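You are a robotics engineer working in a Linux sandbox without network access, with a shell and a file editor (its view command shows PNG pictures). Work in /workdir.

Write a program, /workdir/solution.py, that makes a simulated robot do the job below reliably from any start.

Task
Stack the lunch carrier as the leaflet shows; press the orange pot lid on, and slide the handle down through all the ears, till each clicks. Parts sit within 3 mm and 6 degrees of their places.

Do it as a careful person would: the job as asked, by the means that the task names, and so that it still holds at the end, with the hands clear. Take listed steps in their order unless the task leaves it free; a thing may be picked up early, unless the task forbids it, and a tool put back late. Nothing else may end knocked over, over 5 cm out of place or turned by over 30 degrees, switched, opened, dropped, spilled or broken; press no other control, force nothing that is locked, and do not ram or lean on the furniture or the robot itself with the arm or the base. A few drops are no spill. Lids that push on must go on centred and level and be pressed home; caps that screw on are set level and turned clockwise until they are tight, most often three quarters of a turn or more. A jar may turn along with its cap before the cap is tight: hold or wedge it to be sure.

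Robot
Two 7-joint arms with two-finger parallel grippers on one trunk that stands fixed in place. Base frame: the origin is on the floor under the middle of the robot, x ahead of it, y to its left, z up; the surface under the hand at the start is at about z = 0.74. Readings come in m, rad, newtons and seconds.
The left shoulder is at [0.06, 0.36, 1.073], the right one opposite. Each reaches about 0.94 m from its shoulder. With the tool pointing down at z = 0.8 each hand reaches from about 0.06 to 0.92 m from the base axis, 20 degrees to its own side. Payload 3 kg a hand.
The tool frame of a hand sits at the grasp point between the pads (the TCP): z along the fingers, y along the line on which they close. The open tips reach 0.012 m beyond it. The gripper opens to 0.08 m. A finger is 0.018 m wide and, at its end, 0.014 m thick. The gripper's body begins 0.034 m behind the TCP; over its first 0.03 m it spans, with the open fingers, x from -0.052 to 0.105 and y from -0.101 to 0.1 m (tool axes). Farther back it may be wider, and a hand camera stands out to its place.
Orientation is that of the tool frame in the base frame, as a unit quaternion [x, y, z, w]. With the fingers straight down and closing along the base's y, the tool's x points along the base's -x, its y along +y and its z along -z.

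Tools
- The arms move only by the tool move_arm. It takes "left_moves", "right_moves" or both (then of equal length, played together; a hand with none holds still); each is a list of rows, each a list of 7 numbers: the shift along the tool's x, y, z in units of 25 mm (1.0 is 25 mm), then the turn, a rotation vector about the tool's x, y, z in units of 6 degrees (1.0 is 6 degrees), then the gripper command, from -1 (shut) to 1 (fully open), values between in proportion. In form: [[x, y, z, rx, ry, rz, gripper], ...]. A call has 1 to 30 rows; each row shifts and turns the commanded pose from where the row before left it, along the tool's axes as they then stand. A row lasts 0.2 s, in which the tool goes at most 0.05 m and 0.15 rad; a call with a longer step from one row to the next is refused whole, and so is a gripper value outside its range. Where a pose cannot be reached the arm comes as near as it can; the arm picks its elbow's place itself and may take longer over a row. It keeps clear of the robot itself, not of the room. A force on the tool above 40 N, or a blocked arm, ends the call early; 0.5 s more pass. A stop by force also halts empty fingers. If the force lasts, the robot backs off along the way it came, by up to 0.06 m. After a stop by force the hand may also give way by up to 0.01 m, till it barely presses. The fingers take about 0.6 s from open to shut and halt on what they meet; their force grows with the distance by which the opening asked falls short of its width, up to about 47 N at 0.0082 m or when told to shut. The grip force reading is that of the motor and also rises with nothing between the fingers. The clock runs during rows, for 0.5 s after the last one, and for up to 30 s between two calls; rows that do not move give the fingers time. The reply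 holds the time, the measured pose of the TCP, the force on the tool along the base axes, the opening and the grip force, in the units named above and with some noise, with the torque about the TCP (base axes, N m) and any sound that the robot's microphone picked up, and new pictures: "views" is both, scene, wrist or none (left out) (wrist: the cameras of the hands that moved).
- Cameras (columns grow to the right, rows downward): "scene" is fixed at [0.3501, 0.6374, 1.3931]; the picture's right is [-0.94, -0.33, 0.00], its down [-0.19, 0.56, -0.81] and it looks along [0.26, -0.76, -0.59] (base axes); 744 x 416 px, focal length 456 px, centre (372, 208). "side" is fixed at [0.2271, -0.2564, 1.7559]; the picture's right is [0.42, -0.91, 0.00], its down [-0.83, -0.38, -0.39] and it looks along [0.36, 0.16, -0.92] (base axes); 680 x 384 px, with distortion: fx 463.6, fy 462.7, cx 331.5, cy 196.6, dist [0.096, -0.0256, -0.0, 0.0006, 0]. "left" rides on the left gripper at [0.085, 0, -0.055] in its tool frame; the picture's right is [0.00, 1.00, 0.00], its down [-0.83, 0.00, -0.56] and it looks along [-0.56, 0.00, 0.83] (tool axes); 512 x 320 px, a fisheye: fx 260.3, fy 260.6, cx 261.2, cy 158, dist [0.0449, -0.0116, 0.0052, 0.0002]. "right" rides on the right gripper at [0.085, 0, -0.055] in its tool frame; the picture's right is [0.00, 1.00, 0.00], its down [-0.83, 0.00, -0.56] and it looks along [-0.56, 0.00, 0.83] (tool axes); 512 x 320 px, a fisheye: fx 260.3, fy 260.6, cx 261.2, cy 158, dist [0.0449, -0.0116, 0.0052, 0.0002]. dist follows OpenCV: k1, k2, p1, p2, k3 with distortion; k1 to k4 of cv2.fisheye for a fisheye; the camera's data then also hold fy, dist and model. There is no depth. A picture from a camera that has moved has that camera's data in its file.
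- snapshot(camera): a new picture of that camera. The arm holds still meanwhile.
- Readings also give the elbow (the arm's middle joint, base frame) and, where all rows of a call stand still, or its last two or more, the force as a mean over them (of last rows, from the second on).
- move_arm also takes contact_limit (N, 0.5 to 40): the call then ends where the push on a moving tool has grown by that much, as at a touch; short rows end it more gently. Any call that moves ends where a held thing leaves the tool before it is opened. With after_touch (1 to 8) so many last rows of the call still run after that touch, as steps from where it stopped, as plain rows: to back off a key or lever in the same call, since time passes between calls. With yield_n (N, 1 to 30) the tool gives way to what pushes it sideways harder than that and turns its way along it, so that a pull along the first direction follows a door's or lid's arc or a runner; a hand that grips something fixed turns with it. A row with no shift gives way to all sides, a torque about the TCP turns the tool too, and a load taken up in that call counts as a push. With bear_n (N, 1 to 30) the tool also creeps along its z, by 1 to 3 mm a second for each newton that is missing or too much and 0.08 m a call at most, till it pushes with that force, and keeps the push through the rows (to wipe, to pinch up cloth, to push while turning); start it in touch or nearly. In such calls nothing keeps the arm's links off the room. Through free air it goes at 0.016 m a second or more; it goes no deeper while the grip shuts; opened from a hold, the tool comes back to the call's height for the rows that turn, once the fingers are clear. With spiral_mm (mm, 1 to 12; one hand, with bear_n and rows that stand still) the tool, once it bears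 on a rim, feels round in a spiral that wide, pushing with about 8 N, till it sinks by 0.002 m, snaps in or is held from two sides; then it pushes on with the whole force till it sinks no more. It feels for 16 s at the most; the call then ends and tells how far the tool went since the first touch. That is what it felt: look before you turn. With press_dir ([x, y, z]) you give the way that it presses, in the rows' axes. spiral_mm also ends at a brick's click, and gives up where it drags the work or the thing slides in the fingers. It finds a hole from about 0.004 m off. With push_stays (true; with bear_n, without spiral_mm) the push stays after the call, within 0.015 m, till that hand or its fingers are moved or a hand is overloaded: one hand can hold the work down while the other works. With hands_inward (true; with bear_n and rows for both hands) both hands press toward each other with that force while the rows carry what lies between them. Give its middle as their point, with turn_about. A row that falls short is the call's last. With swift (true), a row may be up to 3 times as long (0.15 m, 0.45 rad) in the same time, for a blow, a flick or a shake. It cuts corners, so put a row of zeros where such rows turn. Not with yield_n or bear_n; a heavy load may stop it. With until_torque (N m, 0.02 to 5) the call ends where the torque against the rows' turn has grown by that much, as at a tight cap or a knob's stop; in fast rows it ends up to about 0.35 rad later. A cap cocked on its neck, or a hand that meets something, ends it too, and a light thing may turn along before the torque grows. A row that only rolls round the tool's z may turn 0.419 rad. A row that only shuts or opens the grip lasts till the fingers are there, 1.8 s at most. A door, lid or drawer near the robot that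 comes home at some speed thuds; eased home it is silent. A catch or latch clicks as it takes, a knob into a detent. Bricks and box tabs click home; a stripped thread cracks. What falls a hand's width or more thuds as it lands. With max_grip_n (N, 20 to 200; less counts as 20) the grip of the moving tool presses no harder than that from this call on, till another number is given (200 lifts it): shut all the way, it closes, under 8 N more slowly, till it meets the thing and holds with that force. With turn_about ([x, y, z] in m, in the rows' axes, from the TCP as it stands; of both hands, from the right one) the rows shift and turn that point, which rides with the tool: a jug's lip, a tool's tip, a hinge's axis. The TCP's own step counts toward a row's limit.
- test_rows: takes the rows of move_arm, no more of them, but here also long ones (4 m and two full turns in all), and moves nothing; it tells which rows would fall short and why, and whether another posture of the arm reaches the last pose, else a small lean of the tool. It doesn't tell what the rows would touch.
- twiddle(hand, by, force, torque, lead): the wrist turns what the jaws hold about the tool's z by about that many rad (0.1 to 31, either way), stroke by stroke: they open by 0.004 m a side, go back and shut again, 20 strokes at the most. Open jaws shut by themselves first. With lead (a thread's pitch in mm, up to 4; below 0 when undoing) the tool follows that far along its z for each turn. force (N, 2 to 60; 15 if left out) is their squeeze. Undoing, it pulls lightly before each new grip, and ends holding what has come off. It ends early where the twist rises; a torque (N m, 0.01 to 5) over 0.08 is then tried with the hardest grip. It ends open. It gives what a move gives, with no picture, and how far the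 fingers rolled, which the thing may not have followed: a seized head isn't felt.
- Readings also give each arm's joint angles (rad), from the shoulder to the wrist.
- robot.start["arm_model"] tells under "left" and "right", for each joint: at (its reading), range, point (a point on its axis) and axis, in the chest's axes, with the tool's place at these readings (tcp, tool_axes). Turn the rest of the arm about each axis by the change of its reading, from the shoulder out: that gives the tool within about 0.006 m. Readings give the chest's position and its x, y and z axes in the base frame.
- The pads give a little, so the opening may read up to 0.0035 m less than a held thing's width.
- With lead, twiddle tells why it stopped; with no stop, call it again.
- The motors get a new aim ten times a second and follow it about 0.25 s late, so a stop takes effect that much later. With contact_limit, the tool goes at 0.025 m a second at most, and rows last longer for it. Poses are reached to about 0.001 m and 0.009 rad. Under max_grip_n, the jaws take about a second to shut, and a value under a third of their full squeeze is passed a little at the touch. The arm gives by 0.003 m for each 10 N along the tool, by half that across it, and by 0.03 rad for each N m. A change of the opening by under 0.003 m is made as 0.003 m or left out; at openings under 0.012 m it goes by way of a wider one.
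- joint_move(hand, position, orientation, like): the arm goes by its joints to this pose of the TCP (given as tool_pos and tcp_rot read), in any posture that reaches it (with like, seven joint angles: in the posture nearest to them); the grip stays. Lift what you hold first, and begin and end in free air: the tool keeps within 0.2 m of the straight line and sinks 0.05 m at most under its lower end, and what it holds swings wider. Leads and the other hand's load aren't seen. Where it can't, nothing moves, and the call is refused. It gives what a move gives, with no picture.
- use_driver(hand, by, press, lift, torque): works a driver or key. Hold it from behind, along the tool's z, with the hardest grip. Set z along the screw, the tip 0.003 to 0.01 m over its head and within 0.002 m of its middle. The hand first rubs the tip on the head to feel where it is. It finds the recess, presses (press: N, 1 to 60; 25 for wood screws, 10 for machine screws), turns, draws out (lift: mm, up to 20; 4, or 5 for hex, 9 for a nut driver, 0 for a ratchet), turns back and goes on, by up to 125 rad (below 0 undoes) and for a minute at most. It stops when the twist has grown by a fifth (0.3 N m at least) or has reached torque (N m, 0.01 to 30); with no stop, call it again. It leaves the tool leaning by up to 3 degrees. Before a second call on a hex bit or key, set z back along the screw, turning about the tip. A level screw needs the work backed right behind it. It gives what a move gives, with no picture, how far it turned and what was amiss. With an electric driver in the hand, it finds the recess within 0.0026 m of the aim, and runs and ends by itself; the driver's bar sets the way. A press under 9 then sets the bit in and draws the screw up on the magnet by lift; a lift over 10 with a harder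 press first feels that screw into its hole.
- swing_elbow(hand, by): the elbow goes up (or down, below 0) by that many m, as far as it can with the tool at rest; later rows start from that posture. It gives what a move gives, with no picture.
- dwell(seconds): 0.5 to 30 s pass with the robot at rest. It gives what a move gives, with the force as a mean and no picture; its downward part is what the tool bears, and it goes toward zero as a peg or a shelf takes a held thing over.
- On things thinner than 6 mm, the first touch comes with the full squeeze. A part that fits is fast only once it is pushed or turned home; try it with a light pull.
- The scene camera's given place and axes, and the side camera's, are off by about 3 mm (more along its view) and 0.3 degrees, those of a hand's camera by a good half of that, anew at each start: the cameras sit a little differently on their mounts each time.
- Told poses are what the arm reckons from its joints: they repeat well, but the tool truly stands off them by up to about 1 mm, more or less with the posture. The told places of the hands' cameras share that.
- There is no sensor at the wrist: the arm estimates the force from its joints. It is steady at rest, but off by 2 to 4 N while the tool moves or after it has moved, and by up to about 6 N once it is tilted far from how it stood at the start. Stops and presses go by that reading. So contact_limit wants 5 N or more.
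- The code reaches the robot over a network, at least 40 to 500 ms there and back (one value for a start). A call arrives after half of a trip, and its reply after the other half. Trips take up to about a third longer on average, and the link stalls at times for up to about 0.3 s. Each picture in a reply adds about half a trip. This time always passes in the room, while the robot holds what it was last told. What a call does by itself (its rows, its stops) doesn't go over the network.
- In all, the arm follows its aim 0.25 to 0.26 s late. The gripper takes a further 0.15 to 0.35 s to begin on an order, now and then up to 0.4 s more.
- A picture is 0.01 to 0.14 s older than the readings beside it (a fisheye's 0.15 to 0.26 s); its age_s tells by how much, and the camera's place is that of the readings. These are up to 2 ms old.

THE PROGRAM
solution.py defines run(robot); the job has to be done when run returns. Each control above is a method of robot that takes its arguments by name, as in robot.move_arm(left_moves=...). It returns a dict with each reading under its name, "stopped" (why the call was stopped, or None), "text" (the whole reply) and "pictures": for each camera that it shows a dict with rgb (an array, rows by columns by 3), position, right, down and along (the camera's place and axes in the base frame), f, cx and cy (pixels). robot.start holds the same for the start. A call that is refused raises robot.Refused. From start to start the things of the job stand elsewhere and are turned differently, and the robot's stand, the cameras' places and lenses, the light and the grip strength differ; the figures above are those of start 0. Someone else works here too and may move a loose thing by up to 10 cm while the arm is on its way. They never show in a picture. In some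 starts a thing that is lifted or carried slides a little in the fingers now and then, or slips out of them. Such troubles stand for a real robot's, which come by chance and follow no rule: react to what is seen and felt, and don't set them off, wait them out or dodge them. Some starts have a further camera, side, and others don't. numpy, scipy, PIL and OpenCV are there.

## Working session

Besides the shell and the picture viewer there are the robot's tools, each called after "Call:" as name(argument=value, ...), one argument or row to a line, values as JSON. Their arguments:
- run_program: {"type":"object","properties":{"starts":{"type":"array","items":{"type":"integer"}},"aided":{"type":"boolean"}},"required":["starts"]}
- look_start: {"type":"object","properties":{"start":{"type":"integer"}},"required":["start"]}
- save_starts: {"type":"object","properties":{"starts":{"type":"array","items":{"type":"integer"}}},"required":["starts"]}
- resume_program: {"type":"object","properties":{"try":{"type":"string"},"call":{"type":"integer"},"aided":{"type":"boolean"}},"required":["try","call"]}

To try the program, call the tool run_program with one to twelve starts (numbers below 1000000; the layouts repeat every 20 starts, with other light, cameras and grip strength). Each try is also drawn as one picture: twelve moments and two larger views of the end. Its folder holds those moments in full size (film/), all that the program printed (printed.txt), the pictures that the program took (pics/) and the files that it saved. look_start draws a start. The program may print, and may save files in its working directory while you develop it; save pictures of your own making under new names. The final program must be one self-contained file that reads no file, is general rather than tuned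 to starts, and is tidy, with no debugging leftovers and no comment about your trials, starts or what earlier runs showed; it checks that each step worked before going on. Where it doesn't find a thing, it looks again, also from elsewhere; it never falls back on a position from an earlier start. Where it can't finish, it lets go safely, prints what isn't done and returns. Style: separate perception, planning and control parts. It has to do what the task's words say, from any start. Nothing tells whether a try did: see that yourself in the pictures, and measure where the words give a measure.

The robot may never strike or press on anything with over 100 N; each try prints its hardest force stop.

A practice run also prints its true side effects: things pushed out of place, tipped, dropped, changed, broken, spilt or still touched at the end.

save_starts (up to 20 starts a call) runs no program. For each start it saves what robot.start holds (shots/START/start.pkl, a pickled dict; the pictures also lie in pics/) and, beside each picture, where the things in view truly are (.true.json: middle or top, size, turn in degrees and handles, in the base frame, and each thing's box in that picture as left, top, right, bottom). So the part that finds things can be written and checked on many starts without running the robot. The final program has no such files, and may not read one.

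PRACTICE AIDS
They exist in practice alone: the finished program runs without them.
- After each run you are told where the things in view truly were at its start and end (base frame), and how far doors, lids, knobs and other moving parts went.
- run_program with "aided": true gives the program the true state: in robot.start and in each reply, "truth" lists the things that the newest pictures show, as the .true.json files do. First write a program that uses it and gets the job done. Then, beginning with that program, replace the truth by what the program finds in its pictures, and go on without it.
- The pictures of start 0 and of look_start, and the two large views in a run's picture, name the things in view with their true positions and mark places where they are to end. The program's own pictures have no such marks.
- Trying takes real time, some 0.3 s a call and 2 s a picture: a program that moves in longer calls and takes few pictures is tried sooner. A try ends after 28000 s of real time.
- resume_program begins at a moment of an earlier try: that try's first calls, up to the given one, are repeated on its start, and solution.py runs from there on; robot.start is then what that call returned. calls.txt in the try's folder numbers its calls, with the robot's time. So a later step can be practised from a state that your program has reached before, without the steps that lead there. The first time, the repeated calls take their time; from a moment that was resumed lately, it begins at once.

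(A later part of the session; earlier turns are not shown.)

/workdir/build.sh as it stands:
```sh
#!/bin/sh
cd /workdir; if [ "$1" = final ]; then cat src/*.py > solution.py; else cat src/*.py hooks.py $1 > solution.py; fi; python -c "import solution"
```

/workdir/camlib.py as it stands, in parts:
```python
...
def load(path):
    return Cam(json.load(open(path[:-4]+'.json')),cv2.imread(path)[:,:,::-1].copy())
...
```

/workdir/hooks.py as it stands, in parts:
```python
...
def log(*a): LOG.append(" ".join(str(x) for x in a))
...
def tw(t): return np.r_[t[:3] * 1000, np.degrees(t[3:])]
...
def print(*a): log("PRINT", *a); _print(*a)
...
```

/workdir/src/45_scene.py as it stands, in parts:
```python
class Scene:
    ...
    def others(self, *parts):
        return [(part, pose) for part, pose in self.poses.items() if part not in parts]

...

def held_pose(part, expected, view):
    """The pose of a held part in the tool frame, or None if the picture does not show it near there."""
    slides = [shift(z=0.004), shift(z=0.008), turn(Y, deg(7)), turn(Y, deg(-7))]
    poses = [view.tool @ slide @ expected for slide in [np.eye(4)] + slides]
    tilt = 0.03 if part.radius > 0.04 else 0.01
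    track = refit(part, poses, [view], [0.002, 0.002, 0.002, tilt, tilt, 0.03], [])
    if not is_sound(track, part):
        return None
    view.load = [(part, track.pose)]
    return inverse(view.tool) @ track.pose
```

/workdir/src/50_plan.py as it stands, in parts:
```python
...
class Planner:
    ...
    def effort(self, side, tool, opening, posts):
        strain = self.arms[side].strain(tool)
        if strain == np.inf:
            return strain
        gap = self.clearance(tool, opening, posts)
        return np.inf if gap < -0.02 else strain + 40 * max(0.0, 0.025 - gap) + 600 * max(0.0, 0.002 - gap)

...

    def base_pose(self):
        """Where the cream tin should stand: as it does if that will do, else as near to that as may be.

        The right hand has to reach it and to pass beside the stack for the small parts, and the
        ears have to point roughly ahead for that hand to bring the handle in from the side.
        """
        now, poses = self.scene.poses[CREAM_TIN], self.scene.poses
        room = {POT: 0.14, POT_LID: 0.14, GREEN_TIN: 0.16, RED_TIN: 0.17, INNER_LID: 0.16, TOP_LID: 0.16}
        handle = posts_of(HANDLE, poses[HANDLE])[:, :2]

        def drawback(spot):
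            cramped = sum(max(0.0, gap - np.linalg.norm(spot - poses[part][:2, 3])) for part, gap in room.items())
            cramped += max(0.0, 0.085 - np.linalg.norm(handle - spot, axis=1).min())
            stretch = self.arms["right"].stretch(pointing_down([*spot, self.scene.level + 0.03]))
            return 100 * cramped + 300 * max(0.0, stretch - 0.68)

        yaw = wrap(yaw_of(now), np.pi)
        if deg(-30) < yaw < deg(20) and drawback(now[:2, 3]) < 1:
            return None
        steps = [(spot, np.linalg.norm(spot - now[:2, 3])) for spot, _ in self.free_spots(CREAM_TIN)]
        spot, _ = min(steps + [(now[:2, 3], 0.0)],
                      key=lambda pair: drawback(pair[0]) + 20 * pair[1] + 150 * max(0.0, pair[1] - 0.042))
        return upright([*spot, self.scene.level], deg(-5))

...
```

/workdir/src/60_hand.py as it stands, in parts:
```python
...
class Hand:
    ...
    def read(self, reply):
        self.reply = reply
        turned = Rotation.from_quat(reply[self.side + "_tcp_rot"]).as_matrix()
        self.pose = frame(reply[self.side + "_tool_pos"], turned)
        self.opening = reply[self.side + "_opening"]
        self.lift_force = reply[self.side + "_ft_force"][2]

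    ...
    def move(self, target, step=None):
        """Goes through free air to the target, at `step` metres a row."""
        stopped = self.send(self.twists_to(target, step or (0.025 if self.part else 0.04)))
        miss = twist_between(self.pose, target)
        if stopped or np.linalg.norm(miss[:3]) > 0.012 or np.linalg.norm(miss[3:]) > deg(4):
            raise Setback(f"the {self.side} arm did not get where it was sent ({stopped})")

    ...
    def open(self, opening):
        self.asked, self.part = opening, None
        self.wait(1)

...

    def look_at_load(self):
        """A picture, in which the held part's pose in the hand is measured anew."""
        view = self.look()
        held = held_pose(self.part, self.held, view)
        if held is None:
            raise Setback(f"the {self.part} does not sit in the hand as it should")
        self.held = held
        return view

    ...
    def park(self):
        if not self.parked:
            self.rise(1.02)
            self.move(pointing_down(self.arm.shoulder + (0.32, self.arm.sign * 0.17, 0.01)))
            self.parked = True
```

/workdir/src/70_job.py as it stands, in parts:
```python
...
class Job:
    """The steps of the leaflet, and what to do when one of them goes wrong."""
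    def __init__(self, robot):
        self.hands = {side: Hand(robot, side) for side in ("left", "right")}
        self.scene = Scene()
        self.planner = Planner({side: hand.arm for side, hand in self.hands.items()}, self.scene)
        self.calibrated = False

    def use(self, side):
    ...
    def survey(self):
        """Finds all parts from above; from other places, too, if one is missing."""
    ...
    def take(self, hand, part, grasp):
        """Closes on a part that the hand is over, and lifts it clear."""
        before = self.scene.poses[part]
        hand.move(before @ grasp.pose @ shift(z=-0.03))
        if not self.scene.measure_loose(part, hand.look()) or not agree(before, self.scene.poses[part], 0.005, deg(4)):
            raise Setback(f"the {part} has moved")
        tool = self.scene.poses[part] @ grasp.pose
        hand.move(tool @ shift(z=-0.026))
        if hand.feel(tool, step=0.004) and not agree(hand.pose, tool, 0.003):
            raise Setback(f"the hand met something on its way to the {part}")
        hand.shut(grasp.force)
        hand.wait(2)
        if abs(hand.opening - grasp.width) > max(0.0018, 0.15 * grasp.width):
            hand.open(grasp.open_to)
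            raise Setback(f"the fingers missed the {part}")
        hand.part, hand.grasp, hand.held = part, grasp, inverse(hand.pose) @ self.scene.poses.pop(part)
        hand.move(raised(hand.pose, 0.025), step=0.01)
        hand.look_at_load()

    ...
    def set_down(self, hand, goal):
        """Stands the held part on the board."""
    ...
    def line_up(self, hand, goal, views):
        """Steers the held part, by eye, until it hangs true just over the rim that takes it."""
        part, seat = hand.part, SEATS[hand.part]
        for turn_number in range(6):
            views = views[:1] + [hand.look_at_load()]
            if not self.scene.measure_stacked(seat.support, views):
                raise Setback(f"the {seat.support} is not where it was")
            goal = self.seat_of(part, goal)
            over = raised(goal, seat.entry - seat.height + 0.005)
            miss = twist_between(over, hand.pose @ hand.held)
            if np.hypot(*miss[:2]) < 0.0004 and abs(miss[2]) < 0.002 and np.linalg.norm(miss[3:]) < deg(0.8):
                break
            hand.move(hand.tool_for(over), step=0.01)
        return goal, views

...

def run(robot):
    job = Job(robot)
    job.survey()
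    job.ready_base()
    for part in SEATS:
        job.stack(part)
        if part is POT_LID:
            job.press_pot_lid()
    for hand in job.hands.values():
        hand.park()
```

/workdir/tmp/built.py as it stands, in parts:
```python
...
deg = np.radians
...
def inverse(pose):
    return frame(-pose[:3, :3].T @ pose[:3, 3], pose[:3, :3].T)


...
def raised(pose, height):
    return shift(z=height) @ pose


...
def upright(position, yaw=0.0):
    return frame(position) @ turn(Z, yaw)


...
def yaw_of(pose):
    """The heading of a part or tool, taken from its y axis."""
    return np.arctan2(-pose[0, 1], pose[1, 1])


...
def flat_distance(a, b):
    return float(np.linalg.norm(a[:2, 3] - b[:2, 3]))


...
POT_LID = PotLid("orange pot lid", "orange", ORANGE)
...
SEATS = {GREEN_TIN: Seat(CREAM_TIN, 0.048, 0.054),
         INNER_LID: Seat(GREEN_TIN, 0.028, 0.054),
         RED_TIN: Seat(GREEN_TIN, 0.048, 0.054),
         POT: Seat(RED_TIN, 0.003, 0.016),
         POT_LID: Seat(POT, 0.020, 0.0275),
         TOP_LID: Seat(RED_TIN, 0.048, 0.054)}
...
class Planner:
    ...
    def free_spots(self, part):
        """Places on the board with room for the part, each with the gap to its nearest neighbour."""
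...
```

```bash
cd /workdir && wc -l src/*.py && python - <<'E'
s=open('src/70_job.py').read()
a=s.index('def run(robot)')
s=s[:a].rstrip()+'''

    # ---- The whole job --------------------------------------------------------------------

    def free_hands(self):
        """Leaves whatever a hand still holds on the board, and takes the hands up."""
        for hand in self.hands.values():
            if hand.part:
                hand.move(raised(hand.pose, 0.03), step=0.01)
                spots = self.planner.free_spots(hand.part)
                self.set_down(hand, self.planner.resting_place(hand.side, hand.part, hand.pose, hand.held))
        for hand in self.hands.values():
            hand.park()

    def attempt(self, step, *arguments):
        """Does a step; after a setback it looks at everything anew and tries again."""
        for tries_left in range(4, -1, -1):
            try:
                if self.unsure:
                    if self.calibrated:
                        self.free_hands()
                    self.survey()
                    self.unsure = False
                return step(*arguments)
            except Setback as setback:
                self.unsure = True
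                if not tries_left:
                    raise
                print(f"Looking again: {setback}.")


def run(robot):
    job = Job(robot)
    job.attempt(job.ready_base)
    for part in SEATS:
        job.attempt(job.stack, part)
        if part is POT_LID:
            job.attempt(job.press_pot_lid)
    for hand in job.hands.values():
        hand.park()
'''
s=s.replace("        self.calibrated = False\n","        self.calibrated, self.unsure = False, True\n")
open('src/70_job.py','w').write(s)
E
./build.sh
```

```text
  102 src/10_head.py
  253 src/20_shapes.py
  203 src/30_view.py
  161 src/40_find.py
  102 src/45_scene.py
  187 src/50_plan.py
  114 src/60_hand.py
  228 src/70_job.py
 1350 total
```

Call:
run_program(
  starts=[1],
  aided=true,
)

```text
start 1: the program ran to its end; ended at 113 s after 61 calls; force stops 0; side effects: inner lid is still touched; picture: runs/011_start1/film.png
truly, at the start (base frame, m): cream rice tin middle [0.656, -0.118, 0.779], turned -10.0 degrees; green vegetable tin middle [0.646, 0.122, 0.779], turned -90.0 degrees; yellow inner lid middle [0.647, 0.277, 0.761], turned -90.0 degrees; red tempeh tin middle [0.468, 0.104, 0.779], turned -95.0 degrees; sambal pot middle [0.531, -0.029, 0.766], turned 118.0 degrees; cream top lid middle [0.442, 0.287, 0.768], turned 143.0 degrees; orange pot lid middle [0.492, -0.159, 0.757], turned 143.0 degrees; strap handle middle [0.569, -0.308, 0.76], turned -90.0 degrees; lunch carrier leaflet middle [0.911, 0.154, 0.873], turned -94.0 degrees; grey work board middle [0.56, -0.078, 0.746], turned -90.0 degrees
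truly, at the end (base frame, m): cream rice tin middle [0.656, -0.118, 0.779], turned -10.0 degrees; green vegetable tin middle [0.656, -0.118, 0.827], turned 170.0 degrees; yellow inner lid middle [0.656, -0.118, 0.867], turned -115.0 degrees; red tempeh tin middle [0.468, 0.104, 0.779], turned -95.0 degrees; sambal pot middle [0.531, -0.029, 0.766], turned 118.0 degrees; cream top lid middle [0.442, 0.287, 0.768], turned 143.0 degrees; orange pot lid middle [0.492, -0.159, 0.757], turned 143.0 degrees; strap handle middle [0.569, -0.308, 0.76], turned -90.0 degrees; grey work board middle [0.56, -0.078, 0.746], turned -90.0 degrees; lunch carrier leaflet middle [0.911, 0.154, 0.873], turned -94.0 degrees
Looking again: the yellow inner lid does not sit in the hand as it should.
EXC AttributeError("'Planner' object has no attribute 'resting_place'") at call 61
```

```bash
cd /workdir && cat runs/011_start1/log.txt
```

```text
#0 survey
   found level 752.9 missing []
#10 ready_base
     fit #13 cream tin sup 0.90 sh 0.94 d [ 0.6  1.1 -0.9  0.1 -0.1  1. ] z 752.1
     fit #13 cream tin sup 0.89 sh 0.94 d [ 0.1  0.  -0.   0.  -0.1 -0. ] z 752.0
#13 stack green tin
     fit #15 green tin sup 0.70 sh 0.91 d [-0.6  1.  -0.1  0.1  0.1 -0.3] z 752.4
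     fit #15 green tin sup 0.72 sh 0.91 d [-0.1  0.1 -0.   0.1  0.1 -0.1] z 752.3
#15 take right green tin
     fit #17 green tin sup 0.68 sh 0.86 d [ 0.2 -0.  -0.6  0.3  0.1 -0.1] z 751.7
     fit #17 green tin sup 0.69 sh 0.86 d [-0.1  0.1 -0.1  0.2  0.1 -0.2] z 751.6
   feel #19 False [ 0.5 -0.3  0.5  0.1 -0.1 -0.3] F [-0.6, 0.7, 0.6]
   shut 0.0027 28.8
     fit #23 green tin sup 0.70 sh 0.76 d [ 1.3 -0.6 -0.8 -0.7 -0.1 -1.3] z 775.4
#23 put_in_stack right
     fit #26 green tin sup 0.69 sh 0.76 d [-0.   0.1 -0.1 -0.  -0.1 -0.3] z 828.0
     fit #26 cream tin sup 0.78 sh 0.68 d [-0.5  0.5 -0.  -0.  -0.  -1.1] z 752.0
     fit #28 green tin sup 0.67 sh 0.76 d [ 0.1 -0.   0.   0.  -0.  -0. ] z 810.6
     fit #28 cream tin sup 0.76 sh 0.68 d [ 0.   0.4 -0.  -0.  -0.  -0.2] z 752.0
   #29 stopped in row 8 (right hand): the force on the tool changed by as muc
   feel #29 True [ 0.3 -0.3 -3.  -0.1 -0.2 -0. ] F [-1.2, -0.4, -0.7]
     fit #30 green tin sup 0.67 sh 0.76 d [-0.1  0.1 -0.   0.  -0.   0.1] z 799.0
   seated? True [-0.1  0.1 -1.1 -0.   0.3  0.1]
     fit #33 green tin sup 0.78 sh 0.90 d [-0.2 -0.   0.  -0.1  0.4  0.6] z 799.0
   seated? True [-0.3  0.1 -1.  -0.2  0.6  0.7]
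#33 stack yellow inner lid
     fit #37 yellow inner lid sup 0.99 sh 1.00 d [-0.2  0.6 -0.8  0.   0.1 -0. ] z 751.4
#37 take left yellow inner lid
     fit #39 yellow inner lid sup 0.99 sh 0.88 d [ 0.1  0.9 -0.1  0.   0.1  0. ] z 752.1
   feel #41 False [ 0.3 -0.5 -0.2 -0.2 -0.2  0.1] F [-1.0, 0.7, 0.4]
   shut 0.0207 28.9
     fit #45 yellow inner lid sup 0.98 sh 0.73 d [-0.1 -0.1  0.2 -0.1  0.1  0. ] z 777.3
#45 put_in_stack left
     fit #48 yellow inner lid sup 0.98 sh 0.73 d [-0.1 -0.2  0.   0.1  0.   0. ] z 874.0
     fit #48 green tin sup 0.61 sh 0.47 d [ 1.4  0.4 -0.   0.   0.  -0.8] z 800.0
     fit #50 yellow inner lid sup 0.97 sh 0.73 d [-0.  0. -0. -0. -0.  0.] z 859.1
     fit #50 green tin sup 0.63 sh 0.47 d [-0.1  0.  -0.1  0.   0.  -0. ] z 800.0
     fit #52 yellow inner lid sup 0.98 sh 0.73 d [-0.  0.  0. -0.  0.  0.] z 859.0
     fit #52 green tin sup 0.62 sh 0.47 d [-0.  -0.  -0.1  0.   0.  -0.1] z 800.0
     fit #54 yellow inner lid sup 0.98 sh 0.73 d [-0. -0.  0. -0.  0.  0.] z 858.9
     fit #54 green tin sup 0.62 sh 0.47 d [ 0.1 -0.1 -0.   0.   0.   0.1] z 800.0
     fit #56 yellow inner lid sup 0.98 sh 0.73 d [-0. -0.  0.  0.  0.  0.] z 858.7
     fit #56 green tin sup 0.60 sh 0.47 d [ 0.   0.1 -0.   0.   0.   0. ] z 800.0
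     fit #58 yellow inner lid sup 0.97 sh 0.73 d [ 0.  0. -0. -0. -0.  0.] z 859.4
     fit #58 green tin sup 0.63 sh 0.47 d [-0.1 -0.  -0.1  0.   0.  -0.1] z 800.0
   #59 stopped in row 18 (left hand): the force on the tool changed by as muc
   feel #59 True [-0.3 -0.1 -3.3  0.   0.   0.3] F [0.2, -0.5, -0.9]
     fit #60 yellow inner lid sup 0.46 sh 0.74 d [ 0.4  0.4 -0.4 -0.2 -0.2 -0. ] z 826.9
PRINT Looking again: the yellow inner lid does not sit in the hand as it should.
Traceback (most recent call last):
  File "solution.py", line 1422, in run
    try: _run(rec)
         ~~~~^^^^^
  File "solution.py", line 1373, in run
    job.attempt(job.stack, part)
    ~~~~~~~~~~~^^^^^^^^^^^^^^^^^
  File "solution.py", line 1358, in attempt
    self.free_hands()
    ~~~~~~~~~~~~~~~^^
  File "solution.py", line 1348, in free_hands
    self.set_down(hand, self.planner.resting_place(hand.side, hand.part, hand.pose, hand.held))
                        ^^^^^^^^^^^^^^^^^^^^^^^^^^
AttributeError: 'Planner' object has no attribute 'resting_place'
```

```bash
cd /workdir && python - <<'E'
s=open('src/45_scene.py').read()
s=s.replace("def held_pose(part, expected, view):","def held_pose(part, expected, view, others):").replace("tilt, tilt, 0.03], [])","tilt, tilt, 0.03], others)")
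open('src/45_scene.py','w').write(s)
s=open('src/60_hand.py').read()
s=s.replace("def look_at_load(self):","def look_at_load(self, others):").replace("held_pose(self.part, self.held, view)","held_pose(self.part, self.held, view, others)")
open('src/60_hand.py','w').write(s)
s=open('src/70_job.py').read()
s=s.replace("look_at_load()","look_at_load(self.scene.others())")
s=s.replace("                spots = self.planner.free_spots(hand.part)\n","")
s=s.replace("            if np.hypot(*miss[:2])","            log('   miss', tw(miss))\n            if np.hypot(*miss[:2])")
open('src/70_job.py','w').write(s)
s=open('src/50_plan.py').read()
s=s.replace('''    def base_pose(self):''','''    def resting_place(self, side, part, tool, held):
        """A free spot nearby on which this hand can stand the part that it holds."""
        now, posts = tool @ held, self.posts(part)

        def cost(pose, gap):
            return (self.effort(side, pose @ inverse(held), 0.05, posts) + 10 * flat_distance(pose, now)
                    + 100 * max(0.0, 0.04 - gap))

        options = [(upright([*spot, self.scene.level], yaw_of(now) + yaw), gap)
                   for spot, gap in self.free_spots(part)[::3] for yaw in deg([0, -60, 60])]
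        return min(options, key=lambda option: cost(*option))[0]

    def base_pose(self):''')
open('src/50_plan.py','w').write(s)
E
./build.sh
```

```text
(no output)
```

Call:
run_program(
  starts=[1],
  aided=true,
)

```text
start 1: the program ran to its end; ended at 338 s after 159 calls; force stops 4, the hardest at 44 N; side effects: sides tin is still touched; picture: runs/012_start1/film.png
truly, at the start (base frame, m): cream rice tin middle [0.656, -0.118, 0.779], turned -10.0 degrees; green vegetable tin middle [0.646, 0.122, 0.779], turned -90.0 degrees; yellow inner lid middle [0.647, 0.277, 0.761], turned -90.0 degrees; red tempeh tin middle [0.468, 0.104, 0.779], turned -95.0 degrees; sambal pot middle [0.531, -0.029, 0.766], turned 118.0 degrees; cream top lid middle [0.442, 0.287, 0.768], turned 143.0 degrees; orange pot lid middle [0.492, -0.159, 0.757], turned 143.0 degrees; strap handle middle [0.569, -0.308, 0.76], turned -90.0 degrees; lunch carrier leaflet middle [0.911, 0.154, 0.873], turned -94.0 degrees; grey work board middle [0.56, -0.078, 0.746], turned -90.0 degrees
truly, at the end (base frame, m): cream rice tin middle [0.656, -0.118, 0.779], turned -10.0 degrees; green vegetable tin middle [0.657, -0.118, 0.827], turned 170.0 degrees; yellow inner lid middle [0.657, -0.118, 0.836], turned -116.0 degrees; red tempeh tin middle [0.658, -0.117, 0.875], turned 169.0 degrees; sambal pot middle [0.558, -0.104, 0.766], turned 121.0 degrees; cream top lid middle [0.442, 0.287, 0.768], turned 143.0 degrees; orange pot lid middle [0.492, -0.159, 0.757], turned 143.0 degrees; strap handle middle [0.569, -0.308, 0.76], turned -90.0 degrees; grey work board middle [0.56, -0.078, 0.746], turned -90.0 degrees; lunch carrier leaflet middle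 [0.911, 0.154, 0.873], turned -94.0 degrees
Looking again: the sambal pot has moved.
Looking again: the right arm did not get where it was sent (stopped in row 2 (right hand): the force on the tool passed its limit at 44 N (the readings are from after the stop); the commanded pose is now the measured one).
Looking again: the right arm did not get where it was sent (stopped in row 3 (right hand): the force on the tool passed its limit at 40 N (the readings are from after the stop); the commanded pose is now the measured one).
Looking again: the right arm did not get where it was sent (stopped in row 3 (right hand): the force on the tool passed its limit at 40 N (the readings are from after the stop); the commanded pose is now the measured one).
EXC Setback('the right arm did not get where it was sent (stopped in row 3 (right hand): the force on the tool passed its limit at 40 N (the readings are from after the stop); the commanded pose is now the measured one)') at call 159
```

```bash
cd /workdir && sed -n '/stack yellow/,$p' runs/012_start1/log.txt
```

```text
#35 stack yellow inner lid
     fit #39 yellow inner lid sup 0.99 sh 1.00 d [-0.2  1.5 -0.2  0.   0.  -0. ] z 752.0
#39 take left yellow inner lid
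     fit #41 yellow inner lid sup 0.99 sh 0.88 d [ 0.1  0.2 -0.  -0.   0.1  0. ] z 752.1
   feel #43 False [ 0.6 -0.9  0.3 -0.4  0.3  0. ] F [0.9, 1.9, 0.2]
   shut 0.0208 28.9
     fit #47 yellow inner lid sup 0.98 sh 0.72 d [ 0.1 -0.8  0.2  0.   0.1 -0. ] z 777.1
#47 put_in_stack left
     fit #50 yellow inner lid sup 0.98 sh 0.72 d [-0.1 -0.1  0.   0.3 -0.  -0. ] z 876.2
     fit #50 green tin sup 0.65 sh 0.48 d [ 2.   1.2 -0.1  0.   0.  -0.8] z 800.0
   miss [ 1.8  0.9 17.1 -0.  -0.4 -0. ]
     fit #52 yellow inner lid sup 0.98 sh 0.72 d [-0.  0. -0. -0. -0.  0.] z 858.3
     fit #52 green tin sup 0.50 sh 0.48 d [ 0.  -0.1 -0.1  0.   0.   0. ] z 800.0
   miss [ 0.4  0.6 -0.7  0.1 -0.  -0. ]
     fit #54 yellow inner lid sup 0.98 sh 0.72 d [-0.  0.  0. -0.  0. -0.] z 859.3
     fit #54 green tin sup 0.51 sh 0.48 d [ 0.1 -0.1 -0.  -0.   0.   0. ] z 800.0
   miss [-0.1 -0.6  0.3  0.1  0.1 -0. ]
     fit #56 yellow inner lid sup 0.98 sh 0.72 d [ 0.  -0.  -0.   0.1 -0.   0. ] z 859.2
     fit #56 green tin sup 0.54 sh 0.48 d [-0.1  0.1 -0.1  0.   0.  -0.1] z 800.0
   miss [ 0.3  0.3  0.1  0.1  0.  -0. ]
     fit #58 yellow inner lid sup 0.98 sh 0.72 d [ 0. -0.  0.  0. -0.  0.] z 858.8
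     fit #58 green tin sup 0.50 sh 0.48 d [ 0.  -0.1 -0.1 -0.   0.   0.1] z 800.0
   miss [-0.7  0.7 -0.2  0.2  0.  -0. ]
     fit #60 yellow inner lid sup 0.98 sh 0.72 d [-0.  0.  0.  0. -0. -0.] z 858.8
     fit #60 green tin sup 0.50 sh 0.48 d [-0.  -0.  -0.  -0.   0.   0.1] z 800.0
   miss [-0.1 -0.6 -0.2 -0.3  0.2 -0. ]
   #62 stopped in row 18 (left hand): the force on the tool changed by as muc
   feel #62 True [-0.5 -0.  -3.2 -0.1  0.  -0. ] F [0.5, 0.2, 0.1]
     fit #63 yellow inner lid sup 0.67 sh 0.45 d [ 1.3  0.3 -0.1 -0.4  1.4  0. ] z 827.2
   seated? True [ 1.8  0.3 -0.8 -0.3  1.5 -0. ]
     fit #66 yellow inner lid sup 0.64 sh 0.81 d [-0.7  0.1 -0.9 -0.3 -1.2  0. ] z 826.4
   seated? True [ 1.   0.4 -1.7 -0.6  0.2 -0. ]
#66 stack red tin
     fit #70 red tin sup 0.71 sh 0.91 d [ 1.7 -0.2 -0.1 -0.1 -0.1 -1.2] z 752.0
     fit #70 red tin sup 0.73 sh 0.91 d [ 0.1 -0.1 -0.  -0.2 -0.1 -0. ] z 752.0
#70 take right red tin
     fit #72 red tin sup 0.70 sh 0.86 d [ 0.2  0.3 -0.2 -0.3 -0.1  0.2] z 751.9
     fit #72 red tin sup 0.74 sh 0.86 d [ 0.1 -0.1 -0.1 -0.2 -0.1 -0.1] z 751.8
   feel #74 False [ 0.3  0.  -0.8  0.1  0.2  0.2] F [0.1, -0.5, -0.2]
   shut 0.0027 28.8
     fit #78 red tin sup 0.73 sh 0.75 d [-2.   1.   0.2 -0.2  0.  -1.7] z 776.7
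#78 put_in_stack right
     fit #81 red tin sup 0.67 sh 0.77 d [ 0.1  0.1 -1.3  0.9  0.1 -0.5] z 872.1
     fit #81 green tin sup 0.76 sh 0.48 d [-1.  -1.  -0.   0.   0.   0.2] z 800.0
   miss [-0.8 -0.3 13.   0.8  0.3 -0.6]
     fit #83 red tin sup 0.67 sh 0.77 d [-0.1  0.   0.   0.   0.  -0. ] z 859.5
     fit #83 green tin sup 0.74 sh 0.49 d [-0.2 -0.  -0.1  0.   0.   0.3] z 800.0
   miss [-0.4  1.1  0.5  0.3  0.1 -0.4]
     fit #85 red tin sup 0.67 sh 0.77 d [ 0.  0.  0.  0. -0.  0.] z 859.3
     fit #85 green tin sup 0.72 sh 0.49 d [-0.   0.  -0.1  0.   0.  -0. ] z 800.0
   miss [ 0.6 -0.6  0.2 -0.2 -0.1  0.2]
     fit #87 red tin sup 0.67 sh 0.77 d [ 0. -0. -0.  0. -0. -0.] z 858.8
     fit #87 green tin sup 0.71 sh 0.49 d [-0.1 -0.1 -0.1  0.   0.   0.2] z 800.0
   miss [-0.2  0.1 -0.3 -0.2 -0.1 -0. ]
   feel #88 False [-0.2  0.4 -3.  -0.2  0.   0.1] F [-1.0, -1.8, 4.2]
     fit #89 red tin sup 0.68 sh 0.77 d [ 0.1 -0.   0.  -0.  -0.1  0. ] z 846.8
   seated? True [ 0.4  0.6 -1.2  0.2 -0.   0. ]
     fit #92 red tin sup 0.77 sh 0.89 d [-0.3  0.1 -0.2  0.1 -0.1  0.3] z 846.7
   seated? True [ 0.1  0.7 -1.4  0.3 -0.2  0.3]
#92 stack sambal pot
     fit #95 sambal pot sup 0.94 sh 1.00 d [ 1.2  1.1 -0.  -0.1 -0.1  0. ] z 752.0
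#95 take right sambal pot
     fit #97 sambal pot sup 0.04 sh 1.00 d [ 7.  -0.9  0.1 -0.  -0.  -0. ] z 752.1
PRINT Looking again: the sambal pot has moved.
#99 survey
     fit #109 red tin sup 0.75 sh 1.00 d [-0.8 -1.7 -0.6  0.  -0.   1.2] z 847.5
   found level 752.0 missing []
#109 stack sambal pot
     fit #113 sambal pot sup 0.99 sh 1.00 d [ 1.4  0.9 -0.3 -0.1 -0.1 -0. ] z 751.7
#113 take right sambal pot
   #114 stopped in row 2 (right hand): the force on the tool passed its limit 
PRINT Looking again: the right arm did not get where it was sent (stopped in row 2 (right hand): the force on the tool passed its limit at 44 N (the readings are from after the stop); the commanded pose is now the measured one).
#116 survey
     fit #126 red tin sup 0.78 sh 1.00 d [ 0.3 -0.1 -0.7  0.  -0.   1. ] z 847.3
   found level 752.0 missing []
#126 stack sambal pot
   #129 stopped in row 3 (right hand): the force on the tool passed its limit 
PRINT Looking again: the right arm did not get where it was sent (stopped in row 3 (right hand): the force on the tool passed its limit at 40 N (the readings are from after the stop); the commanded pose is now the measured one).
#131 survey
     fit #141 red tin sup 0.73 sh 1.00 d [ 1.3  0.  -0.5  0.  -0.   0.5] z 847.6
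   found level 752.0 missing []
#141 stack sambal pot
   #144 stopped in row 3 (right hand): the force on the tool passed its limit 
PRINT Looking again: the right arm did not get where it was sent (stopped in row 3 (right hand): the force on the tool passed its limit at 40 N (the readings are from after the stop); the commanded pose is now the measured one).
#146 survey
     fit #156 red tin sup 0.76 sh 1.00 d [ 1.6  0.1 -0.4  0.  -0.   0.8] z 847.6
   found level 752.0 missing []
#156 stack sambal pot
   #159 stopped in row 3 (right hand): the force on the tool passed its limit 
Traceback (most recent call last):
  File "solution.py", line 1434, in run
    try: _run(rec)
         ~~~~^^^^^
  File "solution.py", line 1385, in run
    job.attempt(job.stack, part)
    ~~~~~~~~~~~^^^^^^^^^^^^^^^^^
  File "solution.py", line 1373, in attempt
    return step(*arguments)
  File "solution.py", line 1413, in g
    r = f(*a, **k)
  File "solution.py", line 1307, in stack
    hand, plan = self.approach(part, lambda: self.planner.route(part, self.seat_of(part)))
                 ~~~~~~~~~~~~~^^^^^^^^^^^^^^^^^^^^^^^^^^^^^^^^^^^^^^^^^^^^^^^^^^^^^^^^^^^^
  File "solution.py", line 1200, in approach
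    self.go_over(hand, raised(before @ plan.grasp.pose, 0.07))
    ~~~~~~~~~~~~^^^^^^^^^^^^^^^^^^^^^^^^^^^^^^^^^^^^^^^^^^^^^^
  File "solution.py", line 1190, in go_over
    hand.travel(tool, self.planner.travel_height(hand.pose, tool, load, skipped))
    ~~~~~~~~~~~^^^^^^^^^^^^^^^^^^^^^^^^^^^^^^^^^^^^^^^^^^^^^^^^^^^^^^^^^^^^^^^^^^
  File "solution.py", line 1098, in travel
    self.move(target)
    ~~~~~~~~~^^^^^^^^
  File "solution.py", line 1083, in move
    raise Setback(f"the {self.side} arm did not get where it was sent ({stopped})")
<run_path>.Setback: the right arm did not get where it was sent (stopped in row 3 (right hand): the force on the tool passed its limit at 40 N (the readings are from after the stop); the commanded pose is now the measured one)
```

```bash
cd /workdir
python - <<'E'
import pickle,numpy as np
from scipy.spatial.transform import Rotation as R
s,c=pickle.load(open('runs/012_start1/rec.pkl','rb'))
for i in (113,114,128,129,143,144,158,159):
    r=c[i-1][2]; M=R.from_quat(r['right_tcp_rot']).as_matrix()
    print(i,r['right_tool_pos'],round(np.degrees(np.arctan2(-M[0,1],M[1,1]))),r['right_ft_force'],r['right_ft_torque'],r['right_opening'], (M.T@(np.array([0.658,-0.117,0.902])-r['right_tool_pos'])*1000).round())
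E
ls runs/012_start1/film
```

```text
113 [0.5589, -0.1048, 0.8561] 15 [1.2, -1.2, 10.4] [0.09, -0.55, 0.25] 0.0596 [-93. -38. -44.]
114 [0.562, -0.1032, 0.8548] 15 [-1.4, -1.7, 2.7] [-0.17, -0.31, 0.01] 0.0596 [-92. -38. -41.]
128 [0.5585, -0.1041, 0.9345] 15 [-0.2, 0.1, -0.1] [-0.09, -0.24, 0.12] 0.0596 [-93. -38.  33.]
129 [0.5576, -0.1047, 0.8571] 15 [-1.6, -2.3, 3.0] [-0.02, -0.33, 0.37] 0.0596 [-94. -38. -44.]
143 [0.5586, -0.1046, 0.9345] 15 [0.0, -1.2, 0.9] [-0.06, -0.14, 0.02] 0.0596 [-93. -37.  33.]
144 [0.5588, -0.1048, 0.8569] 15 [-1.6, -0.4, 1.5] [-0.19, -0.33, 0.13] 0.0596 [-93. -37. -44.]
158 [0.5575, -0.1045, 0.9338] 15 [0.1, -0.8, 0.0] [0.06, -0.2, 0.14] 0.0596 [-94. -38.  32.]
159 [0.5578, -0.1053, 0.8569] 15 [-1.0, -0.4, 3.4] [-0.04, -0.27, -0.01] 0.0596 [-94. -37. -44.]
00_0s.png
01_34s.png
02_51s.png
03_68s.png
04_88s.png
05_105s.png
06_135s.png
07_161s.png
08_190s.png
09_236s.png
10_296s.png
11_338s.png
```

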